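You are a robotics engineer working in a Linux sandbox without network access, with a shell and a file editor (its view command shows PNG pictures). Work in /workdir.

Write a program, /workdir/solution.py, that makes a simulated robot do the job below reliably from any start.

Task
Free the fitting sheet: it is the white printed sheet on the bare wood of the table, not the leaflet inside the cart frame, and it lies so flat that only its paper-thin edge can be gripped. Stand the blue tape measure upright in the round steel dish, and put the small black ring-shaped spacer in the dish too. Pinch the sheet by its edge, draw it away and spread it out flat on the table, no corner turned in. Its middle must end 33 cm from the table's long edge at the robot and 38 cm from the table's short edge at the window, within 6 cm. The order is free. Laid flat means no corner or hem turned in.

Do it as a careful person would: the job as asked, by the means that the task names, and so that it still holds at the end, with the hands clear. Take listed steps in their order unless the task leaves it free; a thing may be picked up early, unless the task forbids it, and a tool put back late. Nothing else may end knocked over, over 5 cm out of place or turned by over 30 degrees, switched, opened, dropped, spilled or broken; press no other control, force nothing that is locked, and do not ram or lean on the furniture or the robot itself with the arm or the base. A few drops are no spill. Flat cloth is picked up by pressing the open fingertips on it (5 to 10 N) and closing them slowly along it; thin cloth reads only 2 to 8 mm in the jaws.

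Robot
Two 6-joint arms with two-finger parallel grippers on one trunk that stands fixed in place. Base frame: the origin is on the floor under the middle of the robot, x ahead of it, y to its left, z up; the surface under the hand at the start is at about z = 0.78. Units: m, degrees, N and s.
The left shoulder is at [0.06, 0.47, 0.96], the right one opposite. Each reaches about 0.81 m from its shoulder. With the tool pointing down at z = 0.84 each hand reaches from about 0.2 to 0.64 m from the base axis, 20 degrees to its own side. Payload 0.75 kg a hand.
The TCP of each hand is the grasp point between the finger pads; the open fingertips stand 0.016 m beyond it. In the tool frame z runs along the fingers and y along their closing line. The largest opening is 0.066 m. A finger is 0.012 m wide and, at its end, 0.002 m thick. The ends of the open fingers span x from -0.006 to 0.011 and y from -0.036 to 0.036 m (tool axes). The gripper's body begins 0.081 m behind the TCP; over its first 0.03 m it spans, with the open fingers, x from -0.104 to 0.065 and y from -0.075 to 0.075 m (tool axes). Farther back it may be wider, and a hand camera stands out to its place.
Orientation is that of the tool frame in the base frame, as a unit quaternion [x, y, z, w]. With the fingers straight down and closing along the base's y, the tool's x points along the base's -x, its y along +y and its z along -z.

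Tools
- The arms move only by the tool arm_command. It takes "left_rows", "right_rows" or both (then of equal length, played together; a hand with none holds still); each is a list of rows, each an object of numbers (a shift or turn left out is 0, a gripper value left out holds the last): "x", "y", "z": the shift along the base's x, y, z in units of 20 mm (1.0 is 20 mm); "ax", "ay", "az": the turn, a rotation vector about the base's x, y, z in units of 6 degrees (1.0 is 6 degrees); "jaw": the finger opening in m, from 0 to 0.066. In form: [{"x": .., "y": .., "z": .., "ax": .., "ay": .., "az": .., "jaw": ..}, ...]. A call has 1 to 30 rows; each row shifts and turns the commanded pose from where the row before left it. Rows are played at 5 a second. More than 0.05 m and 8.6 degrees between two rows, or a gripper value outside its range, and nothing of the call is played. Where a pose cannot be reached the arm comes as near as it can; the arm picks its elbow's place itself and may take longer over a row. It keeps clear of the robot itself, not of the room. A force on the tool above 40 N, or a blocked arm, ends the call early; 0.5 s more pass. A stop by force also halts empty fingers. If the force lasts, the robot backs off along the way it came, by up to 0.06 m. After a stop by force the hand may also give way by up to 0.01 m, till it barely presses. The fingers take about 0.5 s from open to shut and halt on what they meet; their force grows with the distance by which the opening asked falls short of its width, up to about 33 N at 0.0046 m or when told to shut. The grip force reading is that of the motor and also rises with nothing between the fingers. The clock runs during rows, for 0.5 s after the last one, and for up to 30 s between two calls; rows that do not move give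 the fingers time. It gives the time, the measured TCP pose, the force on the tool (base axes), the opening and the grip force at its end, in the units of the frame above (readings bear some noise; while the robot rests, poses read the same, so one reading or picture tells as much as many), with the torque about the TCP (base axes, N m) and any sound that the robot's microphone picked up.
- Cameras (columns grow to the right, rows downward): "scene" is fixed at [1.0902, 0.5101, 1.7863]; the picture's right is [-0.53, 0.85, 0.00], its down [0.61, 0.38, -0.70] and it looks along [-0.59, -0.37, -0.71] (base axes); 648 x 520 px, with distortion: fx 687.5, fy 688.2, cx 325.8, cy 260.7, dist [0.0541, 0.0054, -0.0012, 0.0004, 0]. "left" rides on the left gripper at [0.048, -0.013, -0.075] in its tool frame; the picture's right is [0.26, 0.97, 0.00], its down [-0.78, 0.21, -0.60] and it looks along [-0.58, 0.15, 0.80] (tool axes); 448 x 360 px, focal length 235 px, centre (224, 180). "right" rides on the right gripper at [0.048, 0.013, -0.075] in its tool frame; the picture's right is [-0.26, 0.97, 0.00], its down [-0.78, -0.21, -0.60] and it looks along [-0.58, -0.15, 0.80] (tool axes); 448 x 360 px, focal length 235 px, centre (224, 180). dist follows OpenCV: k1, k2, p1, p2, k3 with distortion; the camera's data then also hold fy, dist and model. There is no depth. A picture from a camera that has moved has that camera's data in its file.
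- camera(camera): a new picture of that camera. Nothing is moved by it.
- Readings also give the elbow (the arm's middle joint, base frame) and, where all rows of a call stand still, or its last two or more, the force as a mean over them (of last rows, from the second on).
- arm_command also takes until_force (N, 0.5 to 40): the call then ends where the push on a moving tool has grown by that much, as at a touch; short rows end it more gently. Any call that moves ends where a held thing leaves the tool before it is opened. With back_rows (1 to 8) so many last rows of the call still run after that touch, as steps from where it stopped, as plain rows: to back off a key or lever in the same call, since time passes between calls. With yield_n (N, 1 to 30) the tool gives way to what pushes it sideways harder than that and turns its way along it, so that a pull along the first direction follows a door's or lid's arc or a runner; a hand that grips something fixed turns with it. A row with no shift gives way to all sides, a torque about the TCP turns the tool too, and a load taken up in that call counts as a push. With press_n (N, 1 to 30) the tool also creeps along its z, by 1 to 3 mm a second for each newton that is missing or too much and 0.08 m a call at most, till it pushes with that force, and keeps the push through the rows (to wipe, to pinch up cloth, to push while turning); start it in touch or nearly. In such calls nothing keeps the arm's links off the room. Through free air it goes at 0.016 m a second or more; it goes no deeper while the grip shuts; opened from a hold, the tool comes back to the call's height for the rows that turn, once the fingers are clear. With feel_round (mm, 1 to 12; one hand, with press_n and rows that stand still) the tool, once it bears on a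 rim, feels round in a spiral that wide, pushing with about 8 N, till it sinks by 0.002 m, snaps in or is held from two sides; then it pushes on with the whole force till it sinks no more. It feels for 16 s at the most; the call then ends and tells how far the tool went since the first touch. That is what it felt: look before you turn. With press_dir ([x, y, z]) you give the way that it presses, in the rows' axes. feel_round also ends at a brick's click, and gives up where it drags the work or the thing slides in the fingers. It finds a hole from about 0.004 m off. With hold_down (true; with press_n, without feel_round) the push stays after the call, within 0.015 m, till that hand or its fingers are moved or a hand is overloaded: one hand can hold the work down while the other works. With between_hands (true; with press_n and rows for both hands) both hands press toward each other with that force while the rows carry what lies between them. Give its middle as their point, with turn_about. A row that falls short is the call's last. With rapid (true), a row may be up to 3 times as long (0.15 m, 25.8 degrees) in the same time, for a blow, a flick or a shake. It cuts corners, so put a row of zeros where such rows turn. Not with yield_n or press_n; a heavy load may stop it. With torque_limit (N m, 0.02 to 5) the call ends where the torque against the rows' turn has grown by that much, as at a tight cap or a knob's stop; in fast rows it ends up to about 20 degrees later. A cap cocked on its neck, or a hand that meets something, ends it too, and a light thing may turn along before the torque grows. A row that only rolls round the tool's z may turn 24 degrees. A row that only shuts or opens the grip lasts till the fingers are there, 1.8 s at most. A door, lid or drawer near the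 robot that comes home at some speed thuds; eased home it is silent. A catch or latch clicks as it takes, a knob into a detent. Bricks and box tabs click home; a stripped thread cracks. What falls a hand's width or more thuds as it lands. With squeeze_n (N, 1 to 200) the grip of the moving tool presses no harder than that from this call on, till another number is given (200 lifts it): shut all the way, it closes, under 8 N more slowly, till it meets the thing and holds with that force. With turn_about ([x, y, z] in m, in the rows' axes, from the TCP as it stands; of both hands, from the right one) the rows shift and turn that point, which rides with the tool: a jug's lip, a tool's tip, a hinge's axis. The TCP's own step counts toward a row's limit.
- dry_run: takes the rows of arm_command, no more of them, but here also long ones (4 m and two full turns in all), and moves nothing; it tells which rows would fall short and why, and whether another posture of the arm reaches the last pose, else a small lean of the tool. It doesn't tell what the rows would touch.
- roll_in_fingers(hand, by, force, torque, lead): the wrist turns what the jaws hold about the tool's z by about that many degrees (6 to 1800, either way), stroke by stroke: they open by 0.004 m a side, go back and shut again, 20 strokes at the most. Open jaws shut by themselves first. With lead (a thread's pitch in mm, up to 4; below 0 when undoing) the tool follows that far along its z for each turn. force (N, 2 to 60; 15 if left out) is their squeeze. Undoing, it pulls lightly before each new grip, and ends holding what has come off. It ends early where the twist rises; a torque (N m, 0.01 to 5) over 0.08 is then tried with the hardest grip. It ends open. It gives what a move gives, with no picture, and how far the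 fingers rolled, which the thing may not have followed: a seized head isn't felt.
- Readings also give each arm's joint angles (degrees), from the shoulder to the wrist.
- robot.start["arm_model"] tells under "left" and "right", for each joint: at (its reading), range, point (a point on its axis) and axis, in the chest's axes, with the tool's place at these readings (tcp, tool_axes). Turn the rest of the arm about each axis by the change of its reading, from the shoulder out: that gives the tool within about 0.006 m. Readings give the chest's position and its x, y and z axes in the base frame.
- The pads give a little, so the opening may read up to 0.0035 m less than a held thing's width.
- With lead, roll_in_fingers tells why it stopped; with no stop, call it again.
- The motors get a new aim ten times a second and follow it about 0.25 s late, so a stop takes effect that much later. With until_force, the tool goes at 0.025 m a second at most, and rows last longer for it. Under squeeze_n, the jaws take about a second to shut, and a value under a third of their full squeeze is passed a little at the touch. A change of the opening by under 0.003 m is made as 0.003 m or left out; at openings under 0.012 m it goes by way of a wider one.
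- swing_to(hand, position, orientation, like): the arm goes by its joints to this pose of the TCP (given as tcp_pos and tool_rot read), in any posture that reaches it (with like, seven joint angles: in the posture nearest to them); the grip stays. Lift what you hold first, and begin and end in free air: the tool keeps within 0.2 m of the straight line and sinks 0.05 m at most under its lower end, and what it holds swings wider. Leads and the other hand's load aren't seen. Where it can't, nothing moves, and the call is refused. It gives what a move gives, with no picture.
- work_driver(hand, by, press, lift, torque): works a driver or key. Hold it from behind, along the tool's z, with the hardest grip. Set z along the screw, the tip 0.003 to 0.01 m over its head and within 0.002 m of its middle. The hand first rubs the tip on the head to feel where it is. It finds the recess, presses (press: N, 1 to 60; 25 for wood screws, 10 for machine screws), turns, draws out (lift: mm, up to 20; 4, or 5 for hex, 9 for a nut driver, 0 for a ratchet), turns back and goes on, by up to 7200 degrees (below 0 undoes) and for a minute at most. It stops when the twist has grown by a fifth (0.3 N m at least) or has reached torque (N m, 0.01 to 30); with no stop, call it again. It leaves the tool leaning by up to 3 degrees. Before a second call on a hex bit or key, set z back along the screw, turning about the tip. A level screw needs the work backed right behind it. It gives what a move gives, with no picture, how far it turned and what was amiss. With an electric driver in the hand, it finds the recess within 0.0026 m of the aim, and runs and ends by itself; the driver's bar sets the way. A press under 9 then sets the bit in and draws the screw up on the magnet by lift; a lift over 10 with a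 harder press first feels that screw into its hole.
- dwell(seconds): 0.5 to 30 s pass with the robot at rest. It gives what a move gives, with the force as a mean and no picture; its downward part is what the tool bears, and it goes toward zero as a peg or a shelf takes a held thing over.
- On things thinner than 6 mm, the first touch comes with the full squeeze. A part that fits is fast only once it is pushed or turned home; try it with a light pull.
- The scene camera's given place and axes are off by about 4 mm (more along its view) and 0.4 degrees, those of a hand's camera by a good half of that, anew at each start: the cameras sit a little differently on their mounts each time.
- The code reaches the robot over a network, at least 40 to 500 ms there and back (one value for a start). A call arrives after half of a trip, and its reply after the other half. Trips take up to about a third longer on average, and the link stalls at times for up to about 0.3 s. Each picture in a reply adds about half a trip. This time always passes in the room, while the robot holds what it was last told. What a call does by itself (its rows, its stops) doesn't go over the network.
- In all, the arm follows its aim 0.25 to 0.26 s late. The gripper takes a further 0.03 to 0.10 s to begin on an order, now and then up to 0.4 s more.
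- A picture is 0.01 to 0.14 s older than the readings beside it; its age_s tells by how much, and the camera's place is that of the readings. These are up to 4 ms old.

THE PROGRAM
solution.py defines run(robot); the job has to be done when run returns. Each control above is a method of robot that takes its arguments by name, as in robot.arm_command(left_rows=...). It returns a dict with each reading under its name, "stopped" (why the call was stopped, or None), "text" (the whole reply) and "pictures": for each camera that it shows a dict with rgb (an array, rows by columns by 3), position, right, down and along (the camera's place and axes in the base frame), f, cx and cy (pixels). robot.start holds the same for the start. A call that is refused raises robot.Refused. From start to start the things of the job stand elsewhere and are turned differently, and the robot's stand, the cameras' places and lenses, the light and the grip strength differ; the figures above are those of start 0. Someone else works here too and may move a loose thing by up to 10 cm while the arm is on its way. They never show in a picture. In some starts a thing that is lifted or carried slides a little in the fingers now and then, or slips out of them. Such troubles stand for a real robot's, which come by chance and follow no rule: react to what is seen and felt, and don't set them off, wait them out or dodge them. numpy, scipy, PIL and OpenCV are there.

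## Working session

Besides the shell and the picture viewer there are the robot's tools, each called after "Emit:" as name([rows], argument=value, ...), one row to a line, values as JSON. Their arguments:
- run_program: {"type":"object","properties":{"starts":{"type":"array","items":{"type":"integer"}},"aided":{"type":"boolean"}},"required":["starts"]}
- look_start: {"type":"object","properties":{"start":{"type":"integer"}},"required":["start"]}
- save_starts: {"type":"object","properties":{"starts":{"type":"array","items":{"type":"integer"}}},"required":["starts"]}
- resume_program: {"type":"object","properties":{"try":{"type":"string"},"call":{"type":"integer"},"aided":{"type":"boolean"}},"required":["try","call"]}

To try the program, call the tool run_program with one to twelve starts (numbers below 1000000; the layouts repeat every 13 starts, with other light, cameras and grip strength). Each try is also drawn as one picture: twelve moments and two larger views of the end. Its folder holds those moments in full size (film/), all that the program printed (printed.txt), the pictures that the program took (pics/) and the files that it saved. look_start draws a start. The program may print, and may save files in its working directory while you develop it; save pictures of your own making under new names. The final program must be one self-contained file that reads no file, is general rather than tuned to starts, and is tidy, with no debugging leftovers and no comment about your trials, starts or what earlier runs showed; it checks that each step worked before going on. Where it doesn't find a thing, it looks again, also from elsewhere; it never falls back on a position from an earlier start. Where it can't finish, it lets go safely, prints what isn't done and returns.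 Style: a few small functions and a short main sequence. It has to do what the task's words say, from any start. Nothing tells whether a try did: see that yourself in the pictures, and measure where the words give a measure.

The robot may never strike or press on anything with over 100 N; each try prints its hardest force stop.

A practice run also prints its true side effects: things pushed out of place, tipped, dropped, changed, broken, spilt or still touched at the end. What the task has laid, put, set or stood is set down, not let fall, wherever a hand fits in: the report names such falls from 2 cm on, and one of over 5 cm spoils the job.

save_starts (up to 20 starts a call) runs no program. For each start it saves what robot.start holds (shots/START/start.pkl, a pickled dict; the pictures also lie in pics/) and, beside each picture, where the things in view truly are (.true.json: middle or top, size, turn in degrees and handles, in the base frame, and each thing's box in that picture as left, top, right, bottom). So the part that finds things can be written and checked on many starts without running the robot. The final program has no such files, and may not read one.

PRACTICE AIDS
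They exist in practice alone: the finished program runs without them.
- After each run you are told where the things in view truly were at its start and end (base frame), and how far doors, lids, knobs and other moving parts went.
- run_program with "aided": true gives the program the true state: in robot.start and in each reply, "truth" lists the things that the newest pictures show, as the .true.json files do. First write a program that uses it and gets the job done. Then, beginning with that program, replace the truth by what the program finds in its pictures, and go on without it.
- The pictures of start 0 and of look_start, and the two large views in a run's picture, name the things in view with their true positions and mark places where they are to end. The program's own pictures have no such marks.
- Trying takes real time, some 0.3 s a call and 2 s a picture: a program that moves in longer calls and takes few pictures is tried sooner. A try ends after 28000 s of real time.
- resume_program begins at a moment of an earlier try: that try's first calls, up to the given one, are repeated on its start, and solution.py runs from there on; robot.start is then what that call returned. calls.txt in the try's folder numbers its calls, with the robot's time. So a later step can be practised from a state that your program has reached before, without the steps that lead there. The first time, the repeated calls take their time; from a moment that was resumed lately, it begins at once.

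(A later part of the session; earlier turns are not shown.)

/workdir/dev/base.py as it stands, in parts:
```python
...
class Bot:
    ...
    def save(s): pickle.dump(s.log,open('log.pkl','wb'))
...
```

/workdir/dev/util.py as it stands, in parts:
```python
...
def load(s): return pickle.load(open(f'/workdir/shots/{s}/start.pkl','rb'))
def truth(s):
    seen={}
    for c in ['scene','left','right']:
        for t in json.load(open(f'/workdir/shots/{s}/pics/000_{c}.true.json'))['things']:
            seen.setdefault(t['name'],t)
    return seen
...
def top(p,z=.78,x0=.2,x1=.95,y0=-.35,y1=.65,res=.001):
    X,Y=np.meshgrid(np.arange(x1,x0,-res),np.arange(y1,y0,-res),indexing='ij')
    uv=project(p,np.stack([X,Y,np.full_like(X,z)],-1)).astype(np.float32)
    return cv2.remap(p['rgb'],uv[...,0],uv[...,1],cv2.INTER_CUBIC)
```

View /workdir/view/a.png

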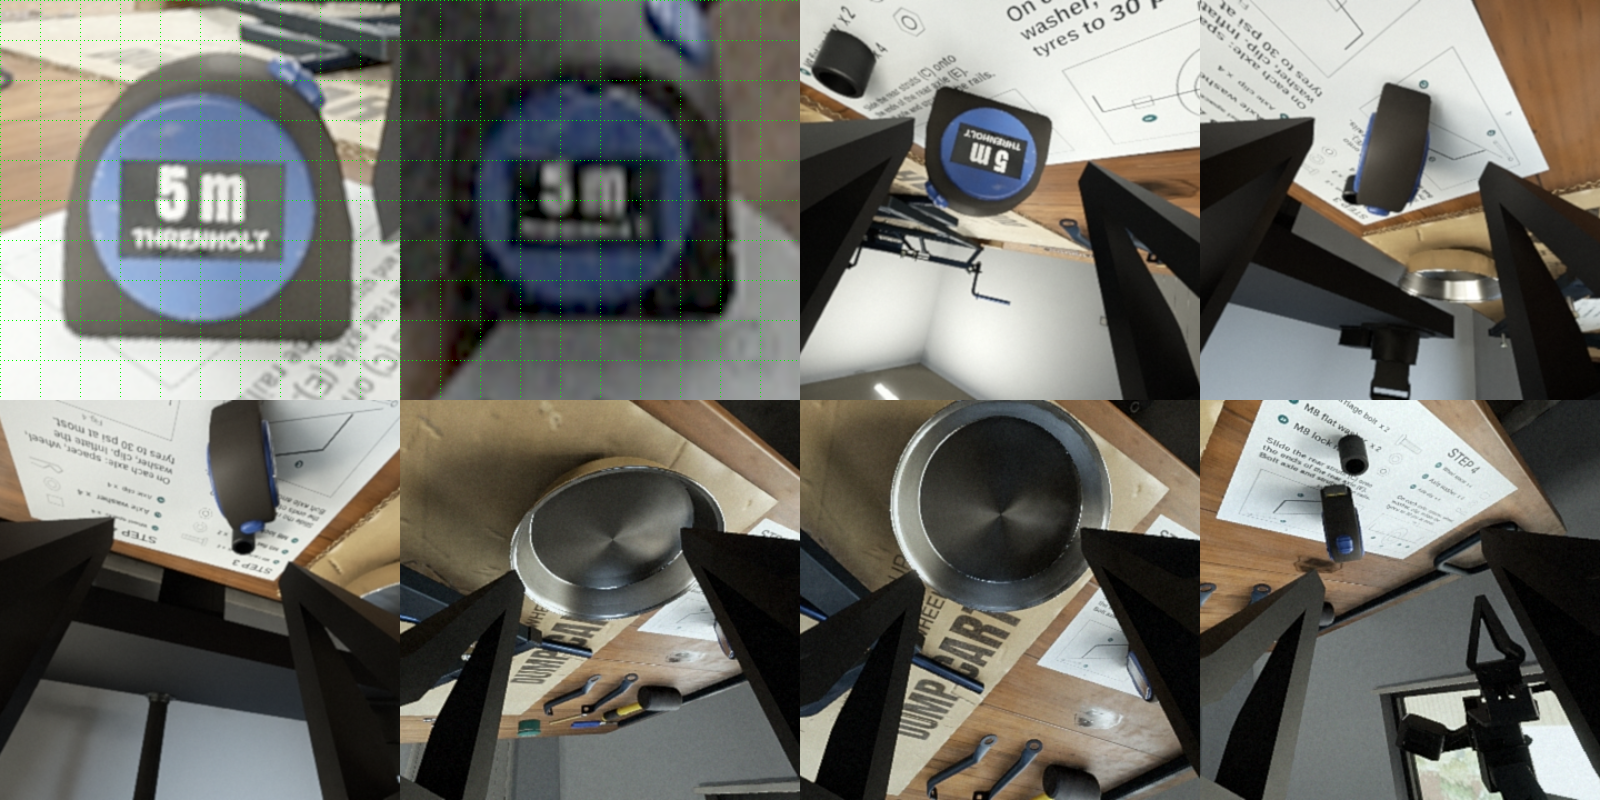

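```bash
cd /workdir && ls -la . dev view runs && cat dev/util.py dev/base.py dev/mont.py && cat solution.py && nproc && free -g
```

```text
.:
total 36
drwxr-xr-x  8 agent agent 4096 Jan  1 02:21 .
drwxr-xr-x 22 root  root  4096 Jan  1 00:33 ..
drwxr-xr-x  3 agent agent 4096 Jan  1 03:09 dev
drwxr-xr-x  2 agent agent 4096 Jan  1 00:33 pics
drwxr-xr-x 21 agent agent 4096 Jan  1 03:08 runs
drwxr-xr-x 22 agent agent 4096 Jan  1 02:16 shots
-rw-r--r--  1 agent agent  854 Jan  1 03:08 solution.py
drwxr-xr-x  3 agent agent 4096 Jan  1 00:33 start0
drwxr-xr-x  2 agent agent 4096 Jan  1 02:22 view

dev:
total 36
drwxr-xr-x 3 agent agent 4096 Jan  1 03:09 .
drwxr-xr-x 8 agent agent 4096 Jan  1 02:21 ..
drwxr-xr-x 2 agent agent 4096 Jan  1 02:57 __pycache__
-rw-r--r-- 1 agent agent 4103 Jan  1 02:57 base.py
-rw-r--r-- 1 agent agent  747 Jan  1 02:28 mont.py
-rw-r--r-- 1 agent agent    1 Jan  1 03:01 queue.txt
-rw-r--r-- 1 agent agent  969 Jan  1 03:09 shapes.py
-rw-r--r-- 1 agent agent 1004 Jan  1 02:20 util.py

runs:
total 84
drwxr-xr-x 21 agent agent 4096 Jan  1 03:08 .
drwxr-xr-x  8 agent agent 4096 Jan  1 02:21 ..
drwxr-xr-x  4 agent agent 4096 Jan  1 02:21 002_start0
drwxr-xr-x  4 agent agent 4096 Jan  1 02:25 003_start0
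drwxr-xr-x  4 agent agent 4096 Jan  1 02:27 004_start0
drwxr-xr-x  4 agent agent 4096 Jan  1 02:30 005_start0
drwxr-xr-x  4 agent agent 4096 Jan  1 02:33 006_start0
drwxr-xr-x  4 agent agent 4096 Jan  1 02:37 007_start0
drwxr-xr-x  4 agent agent 4096 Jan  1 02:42 008_start0
drwxr-xr-x  4 agent agent 4096 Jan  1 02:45 009_start0
drwxr-xr-x  4 agent agent 4096 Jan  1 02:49 010_start0
drwxr-xr-x  4 agent agent 4096 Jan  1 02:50 011_start0
drwxr-xr-x  4 agent agent 4096 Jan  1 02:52 012_start0
drwxr-xr-x  4 agent agent 4096 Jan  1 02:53 013_start0
drwxr-xr-x  4 agent agent 4096 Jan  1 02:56 014_start0
drwxr-xr-x  4 agent agent 4096 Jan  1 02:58 015_start0
drwxr-xr-x  4 agent agent 4096 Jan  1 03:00 016_start0
drwxr-xr-x  4 agent agent 4096 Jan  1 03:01 017_start0
drwxr-xr-x  4 agent agent 4096 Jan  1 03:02 018_start0
drwxr-xr-x  4 agent agent 4096 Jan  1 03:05 019_start0
drwxr-xr-x  4 agent agent 4096 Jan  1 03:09 020_start0

view:
total 11568
drwxr-xr-x 2 agent agent    4096 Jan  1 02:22 .
drwxr-xr-x 8 agent agent    4096 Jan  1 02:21 ..
-rw-r--r-- 1 agent agent 1591725 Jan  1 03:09 a.png
-rw-r--r-- 1 agent agent 3046855 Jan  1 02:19 scenes_a.png
-rw-r--r-- 1 agent agent 2917394 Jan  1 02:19 scenes_b.png
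-rw-r--r-- 1 agent agent 2982024 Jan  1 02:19 scenes_c.png
-rw-r--r-- 1 agent agent 1287207 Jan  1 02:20 top.png
import pickle, json, numpy as np, cv2
from PIL import Image
def load(s): return pickle.load(open(f'/workdir/shots/{s}/start.pkl','rb'))
def truth(s):
    seen={}
    for c in ['scene','left','right']:
        for t in json.load(open(f'/workdir/shots/{s}/pics/000_{c}.true.json'))['things']:
            seen.setdefault(t['name'],t)
    return seen
def project(p,P):
    R=np.array([p['right'],p['down'],p['along']])
    q=(np.asarray(P,float)-p['position'])@R.T
    x=q[...,0]/q[...,2];y=q[...,1]/q[...,2]
    if 'dist' in p:
        k1,k2,p1,p2,k3=p['dist'];r=x*x+y*y;g=1+k1*r+k2*r*r+k3*r**3
        x,y=x*g+2*p1*x*y+p2*(r+2*x*x),y*g+p1*(r+2*y*y)+2*p2*x*y
    return np.stack([p['f']*x+p['cx'],p.get('fy',p['f'])*y+p['cy']],-1)
def top(p,z=.78,x0=.2,x1=.95,y0=-.35,y1=.65,res=.001):
    X,Y=np.meshgrid(np.arange(x1,x0,-res),np.arange(y1,y0,-res),indexing='ij')
    uv=project(p,np.stack([X,Y,np.full_like(X,z)],-1)).astype(np.float32)
    return cv2.remap(p['rgb'],uv[...,0],uv[...,1],cv2.INTER_CUBIC)
import numpy as np, pickle, os, sys
from scipy.spatial.transform import Rotation as Rot
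DOWN=Rot.from_quat([0,1,0,0])
SH={'left':np.array([.06,.47,.96]),'right':np.array([.06,-.47,.96])}
def att(yaw,tilt=0,roll=0):
    return Rot.from_euler('ZYX',[yaw,-tilt,roll],degrees=True)*DOWN
def radial(h,p): return np.degrees(np.arctan2(p[1]-SH[h][1],p[0]-SH[h][0]))
def wrap(a,m=360): return (a+m/2)%m-m/2
class Bot:
    def __init__(s,robot):
        s.r=robot; s.st=dict(robot.start); s.log=[]
        if 'left_tcp_pos' not in s.st: s.st.update(robot.dwell(seconds=.5))
    def pos(s,h): return np.array(s.st[h+'_tcp_pos'])
    def rot(s,h): return Rot.from_quat(s.st[h+'_tool_rot'])
    def rows(s,h,rows,tag='',**k):
        r=s.r.arm_command(**{h+'_rows':rows},**k); s.st.update(r)
        e=(s.rot(h)*DOWN.inv()).as_euler('ZYX',degrees=True)*[1,-1,1]
        if tag is not None or r["stopped"]: print(f"{tag} {h[0]} t={r['time']} p={r[h+'_tcp_pos']} a={np.round(e,1)} F={r[h+'_contact_force']} w={r[h+'_grip_width']} g={r[h+'_grasp_force']}",r['stopped'] or '', r.get('sound',''))
        return r
    def step(s,h,d,w=(0,0,0),v=.03,jaw=None,tag='',n=None,**k):
        d=np.array(d,float);w=np.array(w,float)
        n=n or int(min(30,max(1,np.ceil(np.linalg.norm(d)/v),np.ceil(np.linalg.norm(w)/7))))
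        row=dict(zip(('x','y','z','ax','ay','az'),[float(a) for a in (*(d/n/.02),*(w/n/6))]))
        if jaw is not None: row['jaw']=jaw
        return s.rows(h,[row]*n,tag=tag,**k)
    def go(s,h,p,R=None,v=.03,jaw=None,fix=1,tag='go',**k):
        R=R or s.rot(h)
        for i in range(fix+1):
            d=np.array(p)-s.pos(h); w=(R*s.rot(h).inv()).as_rotvec(degrees=True)
            if i and np.linalg.norm(d)<.002 and np.linalg.norm(w)<1: break
            r=s.step(h,d,w,v,jaw,tag=tag if i==fix else None,**k)
        return r
    def jaw(s,h,w,**k): return s.rows(h,[dict(jaw=w)],tag='jaw',**k)
    def look(s,c):
        r=s.r.camera(camera=c); s.st.update(r); s.log.append((c,r['pictures'][c],r.get('truth'),{k:v for k,v in s.st.items() if k.startswith(('left','right'))})); return r['pictures'][c]
    def true(s,name):
        return next((t for t in s.st['truth'] if t['name']==name),None)
    def save(s): pickle.dump(s.log,open('log.pkl','wb'))
def xyz(p,z): return np.array([p[0],p[1],z])
def sheet(b,cam='scene'):
    b.look(cam); t=b.true('wheel fitting sheet'); print('   sheet',t and (t['centre'],t['own_corners'],t['top_z'],t['lies_open'])); return t
def wrapped(main):
    def run(robot):
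        b=Bot(robot)
        try: main(b)
        finally: b.save()
    return run
def eul(R): return (R*DOWN.inv()).as_euler('ZYX',degrees=True)*[1,-1,1]
def rollby(b,h,a,press,n=4):
    y=np.radians(eul(b.rot(h))[0]); ax=np.array([np.cos(y),np.sin(y),0])
    b.step(h,[0,0,0],ax*a,n=n,press_n=press,tag=None)
    b.step(h,[0,0,0],n=4,press_n=press,tag=None)
    return eul(b.rot(h))[2],b.pos(h)[2]
def level(b,h,press=6):
    b.step(h,[0,0,0],n=8,press_n=press,tag=None)
    r1,z1=rollby(b,h,7,press); r2,z2=rollby(b,h,-14,press)
    k=(b.st[h+'_grip_width']/2+.002)*np.pi/180
    r0=(r1+r2)/2-(z1-z2)/(2*k); print('level',round(r1,1),z1,round(r2,1),z2,'->',round(r0,2))
    return r0
def edge(b,along):
    b.look('scene'); t=b.true('wheel fitting sheet'); C=np.array(t['own_corners'])
    n=(C[0]-C[1])/np.linalg.norm(C[0]-C[1]); e=C[1]+(C[2]-C[1])*along
    return e,n,np.degrees(np.arctan2(*(C[1]-C[2])[1::-1]))
def sh(b,cam,tag=''):
    b.look(cam); t=b.true('wheel fitting sheet'); C=np.array(t['own_corners'])
    print(tag,'c',t['centre'],'yaw %.0f'%np.degrees(np.arctan2(*(C[1]-C[2]+C[0]-C[3])[1::-1])),'cz',np.round((C[:,2]-.78)*1000).astype(int),'top %.0f'%((t['top_z']-.78)*1000),t['lies_open'],'w',b.st['left_grip_width'],b.st['left_grasp_force'],b.pos('left'))
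def nextvar():
    f='/workdir/dev/queue.txt'; L=open(f).read().strip().split('\n'); open(f,'w').write('\n'.join(L[1:])+'\n'); print('VAR',L[0]); return eval('dict('+L[0]+')')
def blunt(b):
    C=np.array(b.true('wheel fitting sheet')['own_corners']); d=C[0]+C[2]-C[3]-C[1]; return np.round(d*1000).astype(int)
import sys; sys.path.insert(0,'/workdir/dev')
from util import *
run=sys.argv[1]; sel=eval(sys.argv[2]) if len(sys.argv)>2 else None; nc=int(sys.argv[3]) if len(sys.argv)>3 else 4
log=pickle.load(open(f'/workdir/runs/{run}/log.pkl','rb'))
ims=[]
for i in (sel or range(len(log))):
    c,p=log[i][:2]; im=p['rgb']
    if c=='scene':
        u,v=project(p,[.47,.12,.8]).astype(int); u=np.clip(u,168,648-168); v=np.clip(v,135,520-135)
        im=im[v-135:v+135,u-168:u+168]
    im=cv2.resize(im,(400,320),interpolation=cv2.INTER_AREA); cv2.putText(im,str(i),(4,20),0,.7,(0,255,0),2); ims.append(im)
while len(ims)%nc: ims.append(ims[0]*0)
Image.fromarray(np.vstack([np.hstack(ims[i:i+nc]) for i in range(0,len(ims),nc)])).save('/workdir/view/a.png')
import sys; sys.path.insert(0,'/workdir/dev')
from base import *
@wrapped
def run(b):
    t=b.true('tape measure'); c=np.array(t['centre']); print(t)
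    b.go('right',[.16,-.19,1.05],att(70),fix=0)
    h='left'
    for yaw,tilt,back,z in ((-48,40,.07,.85),(-48,20,.06,.88),(-138,20,.06,.88),(42,20,.06,.88)):
        u=np.array([np.cos(np.radians(yaw)),np.sin(np.radians(yaw)),0])
        b.go(h,xyz(c-back*u,.93),att(yaw,tilt),jaw=.066,tag=None,fix=0)
        b.go(h,xyz(c-back*u,z),att(yaw,tilt),tag=None); b.look(h)
        b.go(h,xyz(c-back*u,.93),tag=None,fix=0)
    b.go('left',[.16,.19,1.05],att(-70),fix=0); b.look('scene')
    h='right'
    for p,yaw,tilt in (([.33,-.19,.90],45,20),([.37,-.15,.93],45,0)):
        b.go(h,p,att(yaw,tilt)); b.look(h)
    b.go('left',[.36,.2,.93],att(-30,0),jaw=.024); b.go(h,[.30,-.0,.95],att(60,40)); b.look(h)
2
               total        used        free      shared  buff/cache   available
Mem:               3           0           3           0           0           3
Swap:              0           0           0
```

View /workdir/start0/pics/000_scene.png

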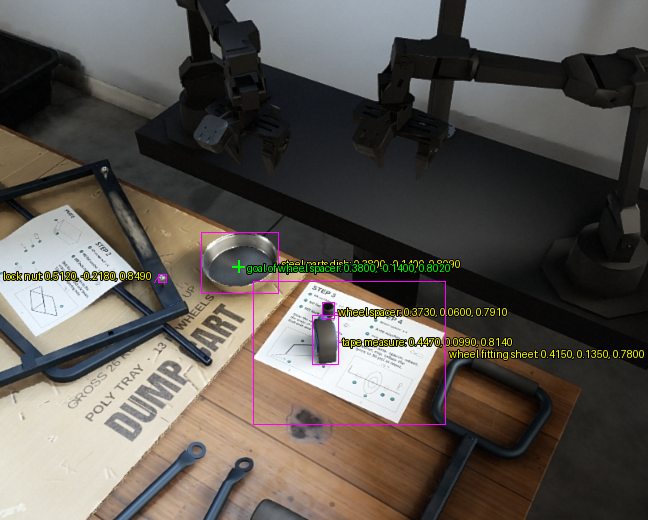

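```bash
cd /workdir && cat dev/shapes.py; cat > dev/tops.py <<'E'
import sys; sys.path.insert(0,'/workdir/dev')
from util import *
ims=[]
for s in eval(sys.argv[1]):
    p=load(s)['pictures']['scene']
    im=top(p,.78,.2,.8,-.3,.65,.002); cv2.putText(im,str(s),(4,20),0,.7,(0,255,0),2); ims.append(im)
while len(ims)%4: ims.append(ims[0]*0)
Image.fromarray(np.vstack([np.hstack(ims[i:i+4]) for i in range(0,len(ims),4)])).save('/workdir/view/a.png')
E
python3 dev/tops.py "range(20)"; python3 - <<'E'
import sys; sys.path.insert(0,'/workdir/dev')
from util import *
for s in range(20):
    t=truth(s); p=load(s)['pictures']['scene']
    g=lambda n:(np.round(t[n]['centre'],3).tolist(),t[n].get('yaw_deg',t[n].get('turn'))) if n in t else None
    print(s,np.round(p['position'],2),g('tape measure'),g('wheel spacer'),g('steel parts dish'),g('wheel fitting sheet'))
print(truth(0))
E
```

```text
from util import *
import sys
log=pickle.load(open('../runs/020_start0/log.pkl','rb'))
def side(p,c,yaw,off):
    u=np.array([np.cos(np.radians(yaw)),np.sin(np.radians(yaw)),0]); n=np.array([-u[1],u[0],0])
    n*=np.sign((p['position']-c)@n)
    A,Z=np.meshgrid(np.arange(-.05,.05,.00025),np.arange(.085,-.015,-.00025))
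    P=c+A[...,None]*u+Z[...,None]*np.array([0,0,1])+off*n
    uv=project(p,P).astype(np.float32); im=cv2.remap(p['rgb'],uv[...,0],uv[...,1],cv2.INTER_CUBIC)
    im=(255*(im/255.)**.6).astype(np.uint8)
    for k in range(0,400,40): im[k,::4]=(0,255,0); im[::4,(k)]=(0,255,0)
    return im
c=np.array([.447,.099,.78])
ims=[side(log[0][1],c,-138,.014)]
t=truth(10)['tape measure']; ims.append(side(load(10)['pictures']['scene'],np.array([*t['centre'][:2],.78]),t['yaw'],.014))
for i in (0,2,3,5,6,7): ims.append(cv2.resize(log[i][1]['rgb'][:,44:404],(400,400)))
Image.fromarray(np.vstack([np.hstack(ims[:4]),np.hstack(ims[4:])])).save('../view/a.png')
0 [1.09 0.51 1.79] ([0.447, 0.099, 0.814], None) ([0.373, 0.06, 0.791], None) ([0.38, -0.14, 0.809], None) ([0.415, 0.135, 0.78], None)
1 [ 1.01 -0.25  1.41] ([0.402, 0.086, 0.814], None) ([0.484, 0.159, 0.791], None) ([0.38, -0.14, 0.809], None) ([0.415, 0.135, 0.78], None)
2 [ 0.76 -0.31  1.59] ([0.375, 0.137, 0.814], None) ([0.517, 0.082, 0.791], None) ([0.38, -0.14, 0.809], None) ([0.415, 0.135, 0.78], None)
3 [0.8  0.51 1.46] ([0.367, 0.205, 0.814], None) ([0.479, 0.034, 0.791], None) ([0.38, -0.19, 0.809], None) ([0.415, 0.085, 0.78], None)
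4 [ 0.33 -0.58  1.41] ([0.485, 0.204, 0.814], None) ([0.473, 0.061, 0.791], None) ([0.38, -0.09, 0.809], None) ([0.415, 0.185, 0.78], None)
5 [0.47 0.73 1.42] ([0.333, 0.233, 0.814], None) ([0.479, 0.004, 0.791], None) ([0.38, -0.14, 0.809], None) ([0.415, 0.135, 0.78], None)
6 [ 0.88 -0.3   1.51] ([0.367, 0.173, 0.814], None) ([0.377, 0.079, 0.791], None) ([0.38, -0.14, 0.809], None) ([0.415, 0.135, 0.78], None)
7 [ 0.7  -0.48  1.5 ] ([0.456, 0.156, 0.814], None) ([0.474, 0.057, 0.791], None) ([0.38, -0.14, 0.809], None) ([0.415, 0.135, 0.78], None)
8 [ 0.95 -0.4   1.4 ] ([0.332, 0.044, 0.814], None) ([0.429, 0.102, 0.791], None) ([0.38, -0.19, 0.809], None) ([0.415, 0.085, 0.78], None)
9 [ 0.78 -0.53  1.38] ([0.349, 0.246, 0.814], None) ([0.364, 0.129, 0.791], None) ([0.38, -0.14, 0.809], None) ([0.415, 0.135, 0.78], None)
10 [ 0.83 -0.27  1.55] ([0.307, 0.281, 0.814], None) ([0.513, 0.054, 0.791], None) ([0.38, -0.09, 0.809], None) ([0.415, 0.185, 0.78], None)
11 [ 1.04 -0.13  1.44] ([0.435, 0.221, 0.814], None) ([0.332, 0.072, 0.791], None) ([0.38, -0.14, 0.809], None) ([0.415, 0.135, 0.78], None)
12 [ 1.04 -0.51  1.75] ([0.423, 0.082, 0.814], None) ([0.459, 0.16, 0.791], None) ([0.38, -0.14, 0.809], None) ([0.415, 0.135, 0.78], None)
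13 [0.75 0.64 1.42] ([0.447, 0.099, 0.814], None) ([0.373, 0.06, 0.791], None) ([0.38, -0.14, 0.809], None) ([0.415, 0.135, 0.78], None)
14 [0.81 0.42 1.57] ([0.402, 0.086, 0.814], None) ([0.484, 0.159, 0.791], None) ([0.38, -0.14, 0.809], None) ([0.415, 0.135, 0.78], None)
15 [ 0.86 -0.41  1.44] ([0.375, 0.137, 0.814], None) ([0.517, 0.082, 0.791], None) ([0.38, -0.14, 0.809], None) ([0.415, 0.135, 0.78], None)
16 [0.77 0.49 1.49] ([0.367, 0.205, 0.814], None) ([0.479, 0.034, 0.791], None) ([0.38, -0.19, 0.809], None) ([0.415, 0.085, 0.78], None)
17 [ 1.28 -0.17  1.7 ] ([0.485, 0.204, 0.814], None) ([0.473, 0.061, 0.791], None) ([0.38, -0.09, 0.809], None) ([0.415, 0.185, 0.78], None)
18 [0.79 0.35 1.61] ([0.333, 0.233, 0.814], None) ([0.479, 0.004, 0.791], None) ([0.38, -0.14, 0.809], None) ([0.415, 0.135, 0.78], None)
19 [ 0.77 -0.48  1.45] ([0.367, 0.173, 0.814], None) ([0.377, 0.079, 0.791], None) ([0.38, -0.14, 0.809], None) ([0.415, 0.135, 0.78], None)
{'tape measure': {'name': 'tape measure', 'centre': [0.447, 0.099, 0.814], 'size': [0.072, 0.032, 0.067], 'yaw': -138.0, 'tilt': 1, 'foot_top_z': [0.78, 0.847], 'box': [312, 315, 338, 364]}, 'parts dish': {'name': 'parts dish', 'top': [0.38, -0.14, 0.802], 'size': [0.094, 0.094], 'yaw': 90.0}, 'wheel spacer': {'name': 'wheel spacer', 'centre': [0.373, 0.06, 0.791], 'size': [0.024, 0.024, 0.022], 'yaw': -141.0, 'tilt': 0, 'foot_top_z': [0.78, 0.802], 'box': [322, 302, 334, 318]}, 'wheel fitting sheet': {'name': 'wheel fitting sheet', 'centre': [0.415, 0.135, 0.78], 'corners': [[0.297, 0.269, 0.78], [0.317, -0.014, 0.78], [0.533, 0.001, 0.78], [0.513, 0.284, 0.78]], 'top_z': 0.78, 'own_corners': [[0.533, 0.001, 0.78], [0.513, 0.284, 0.78], [0.297, 0.269, 0.78], [0.317, -0.014, 0.78]], 'lies_open': 1.0, 'box': [253, 281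, 445, 424]}, 'assembly table right end': {'name': 'assembly table right end', 'top': [0.61, 0.14, 0.78], 'size': [0.28, 0.12], 'yaw': 90.0}, 'steel parts dish': {'name': 'steel parts dish', 'centre': [0.38, -0.14, 0.809], 'size': [0.15, 0.146, 0.042], 'yaw': 90.0, 'tilt': 0, 'foot_top_z': [0.788, 0.83], 'box': [201, 232, 278, 293]}, 'lock nut': {'name': 'lock nut', 'centre': [0.512, -0.218, 0.849], 'size': [0.014, 0.014, 0.008], 'yaw': 90.0, 'tilt': 0, 'foot_top_z': [0.845, 0.853], 'box': [158, 274, 166, 282]}}
```

View /workdir/view/a.png

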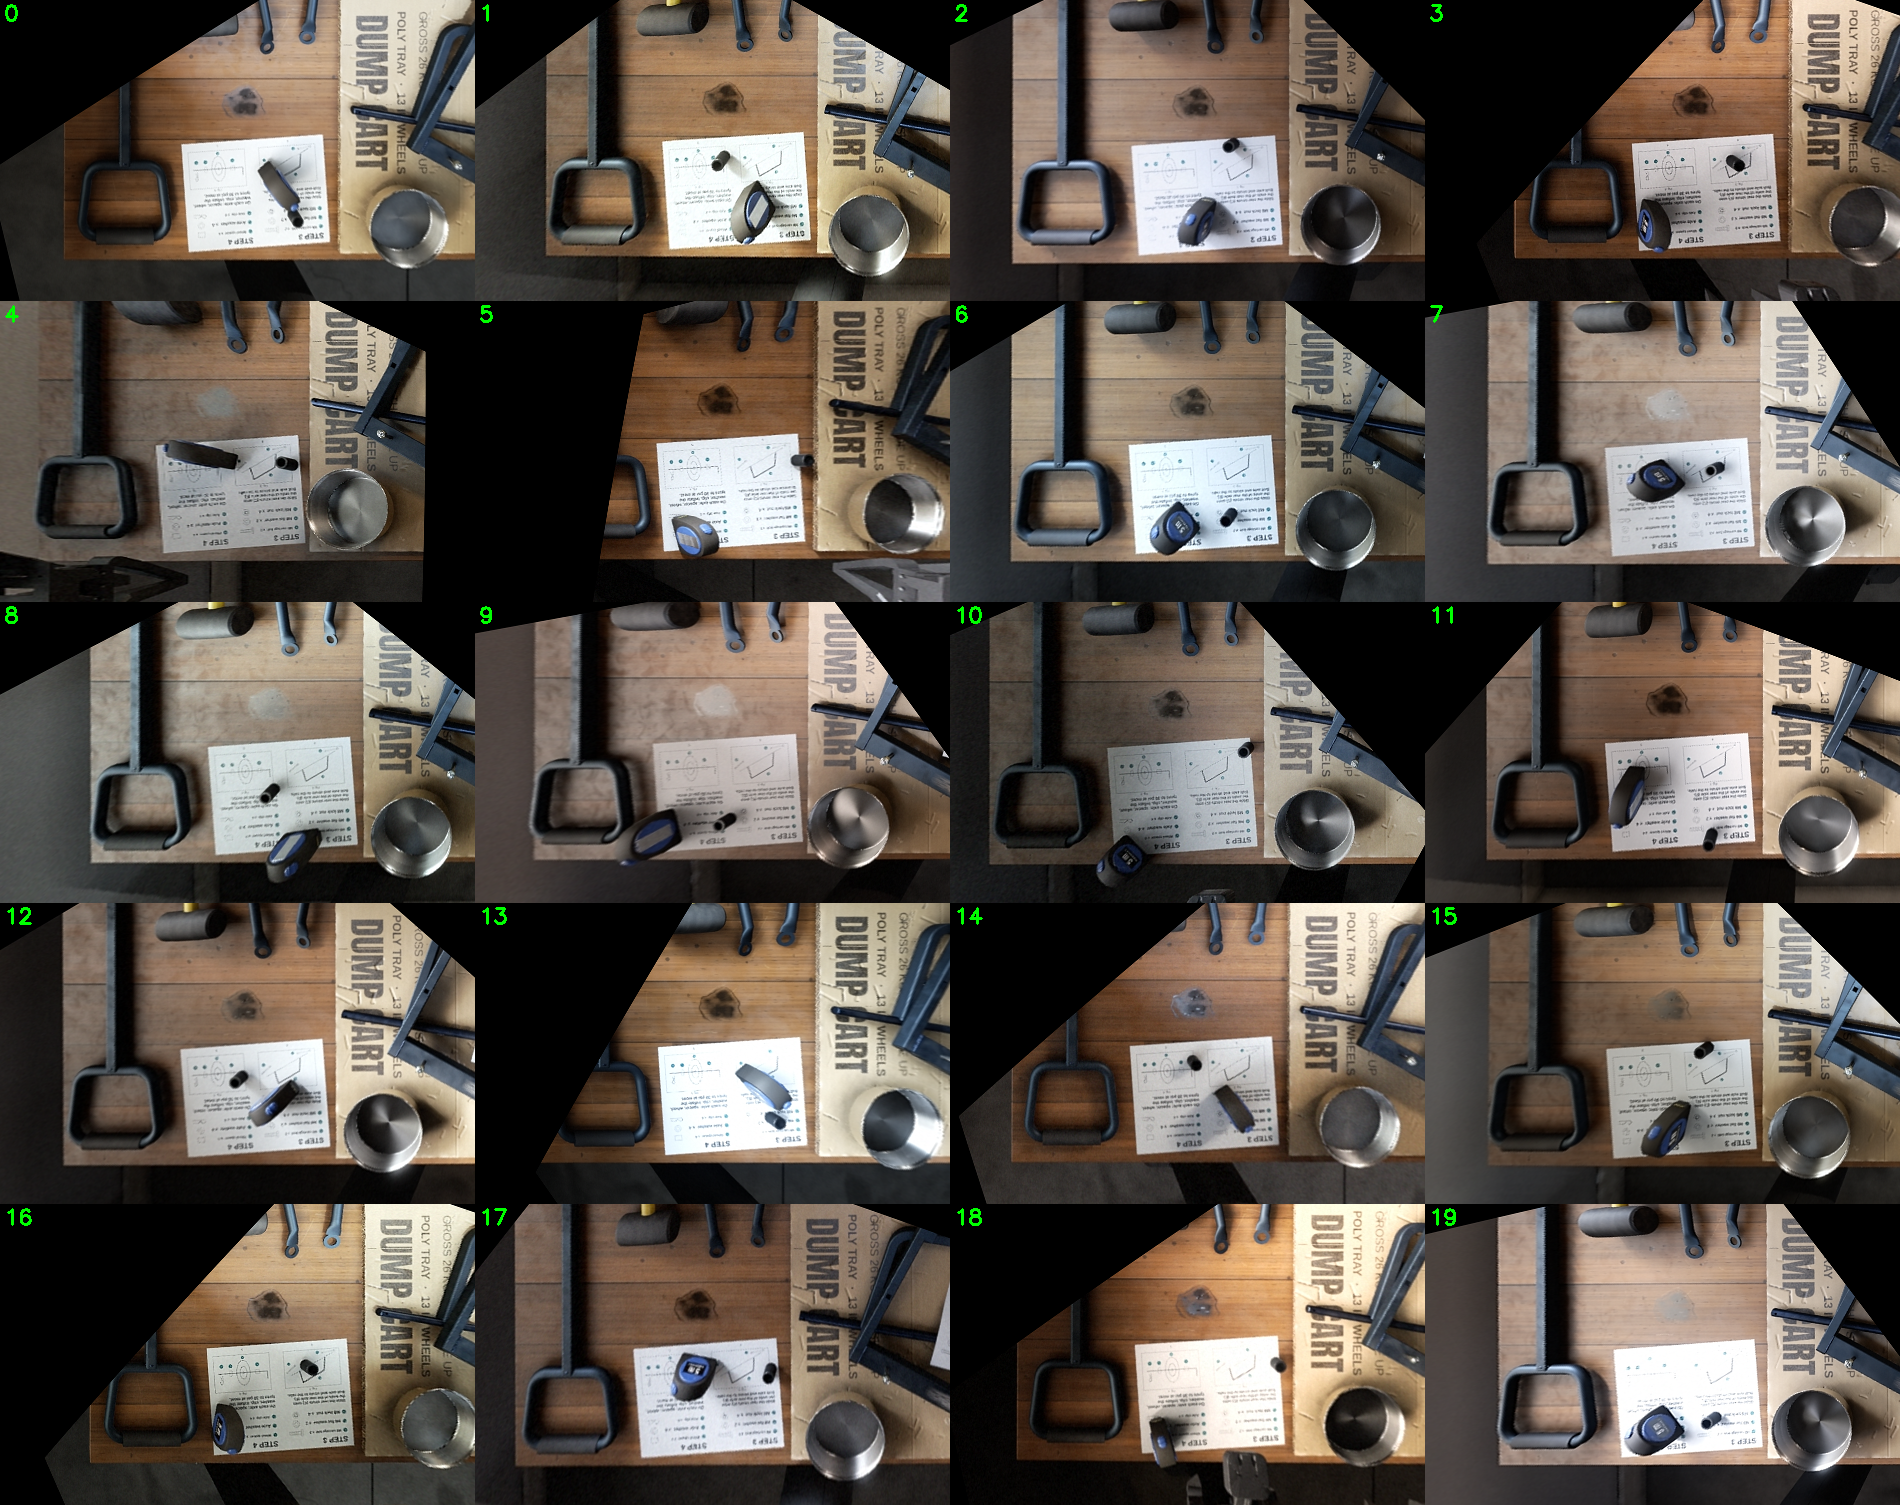

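```bash
cd /workdir && python3 - <<'E'
import sys; sys.path.insert(0,'/workdir/dev')
from util import *
log=pickle.load(open('runs/020_start0/log.pkl','rb'))
ims=[]
for i in (1,3,5,6):
    im=log[i][1]['rgb']; im=(255*(im/255.)**.6).astype(np.uint8).copy()
    for k in range(0,448,50): im[::5,k]=(0,255,0)
    for k in range(0,360,50): im[k,::5]=(0,255,0)
    ims.append(cv2.resize(im,None,fx=1.5,fy=1.5))
    print(log[i][0],{k:v for k,v in log[i][1].items() if k!='rgb'})
Image.fromarray(np.vstack([np.hstack(ims[:2]),np.hstack(ims[2:])])).save('view/a.png')
print(load(0)['arm_model']['left'])
E
```

```text
left {'position': array([0.3502, 0.1866, 0.933 ]), 'right': array([ 0.5592,  0.8238, -0.0928]), 'down': array([ 0.5036, -0.2487,  0.8274]), 'along': array([ 0.6585, -0.5094, -0.5539]), 'f': 235.2, 'cx': 224.0, 'cy': 180.0, 'age_s': 0.11}
left {'position': array([0.5416, 0.1471, 0.9874]), 'right': array([ 0.3637, -0.9298, -0.0552]), 'down': array([-0.4962, -0.2436,  0.8333]), 'along': array([-0.7884, -0.2756, -0.55  ]), 'f': 235.2, 'cx': 224.0, 'cy': 180.0, 'age_s': 0.139}
right {'position': array([ 0.2707, -0.2322,  0.9519]), 'right': array([-0.5074,  0.8571,  0.0888]), 'down': array([0.5173, 0.2205, 0.8269]), 'along': array([ 0.6892,  0.4655, -0.5552]), 'f': 235.2, 'cx': 224.0, 'cy': 180.0, 'age_s': 0.118}
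right {'position': array([ 0.3268, -0.1739,  1.0036]), 'right': array([-0.505 ,  0.8632, -0.0043]), 'down': array([0.6938, 0.4089, 0.5928]), 'along': array([ 0.5134,  0.2964, -0.8054]), 'f': 235.2, 'cx': 224.0, 'cy': 180.0, 'age_s': 0.132}
{'at': [59.64, 8.9, 0.0, 73.2, 0.07, 98.63, 59.42], 'range': [[-175.0, 175.0], [-104.0, 70.0], [0.0, 0.0], [2.0, 178.0], [-175.0, 175.0], [-105.0, 126.0], [-175.0, 175.0]], 'point': [[0.06, 0.47, -0.048], [0.06, 0.47, 0.0], [0.06, 0.47, 0.0], [0.1132, 0.3792, 0.2872], [0.2133, 0.2083, 0.3147], [0.2634, 0.1228, 0.3284], [0.2626, 0.1239, 0.2237]], 'axis': [[0.0, 0.0, -1.0], [0.8628, 0.5055, 0.0], [0.0, 0.0, 0.0], [0.8628, 0.5055, 0.0], [-0.5007, 0.8546, -0.1375], [0.8629, 0.5053, -0.0012], [0.0074, -0.0104, 0.9999]], 'slides': [False, False, False, False, False, False, False], 'tcp': [0.262, 0.1249, 0.1287], 'tool_axes': [[-1.0, 0.0031, 0.0067], [0.0032, 0.9999, 0.0103], [-0.0066, 0.0104, -0.9999]]}
```

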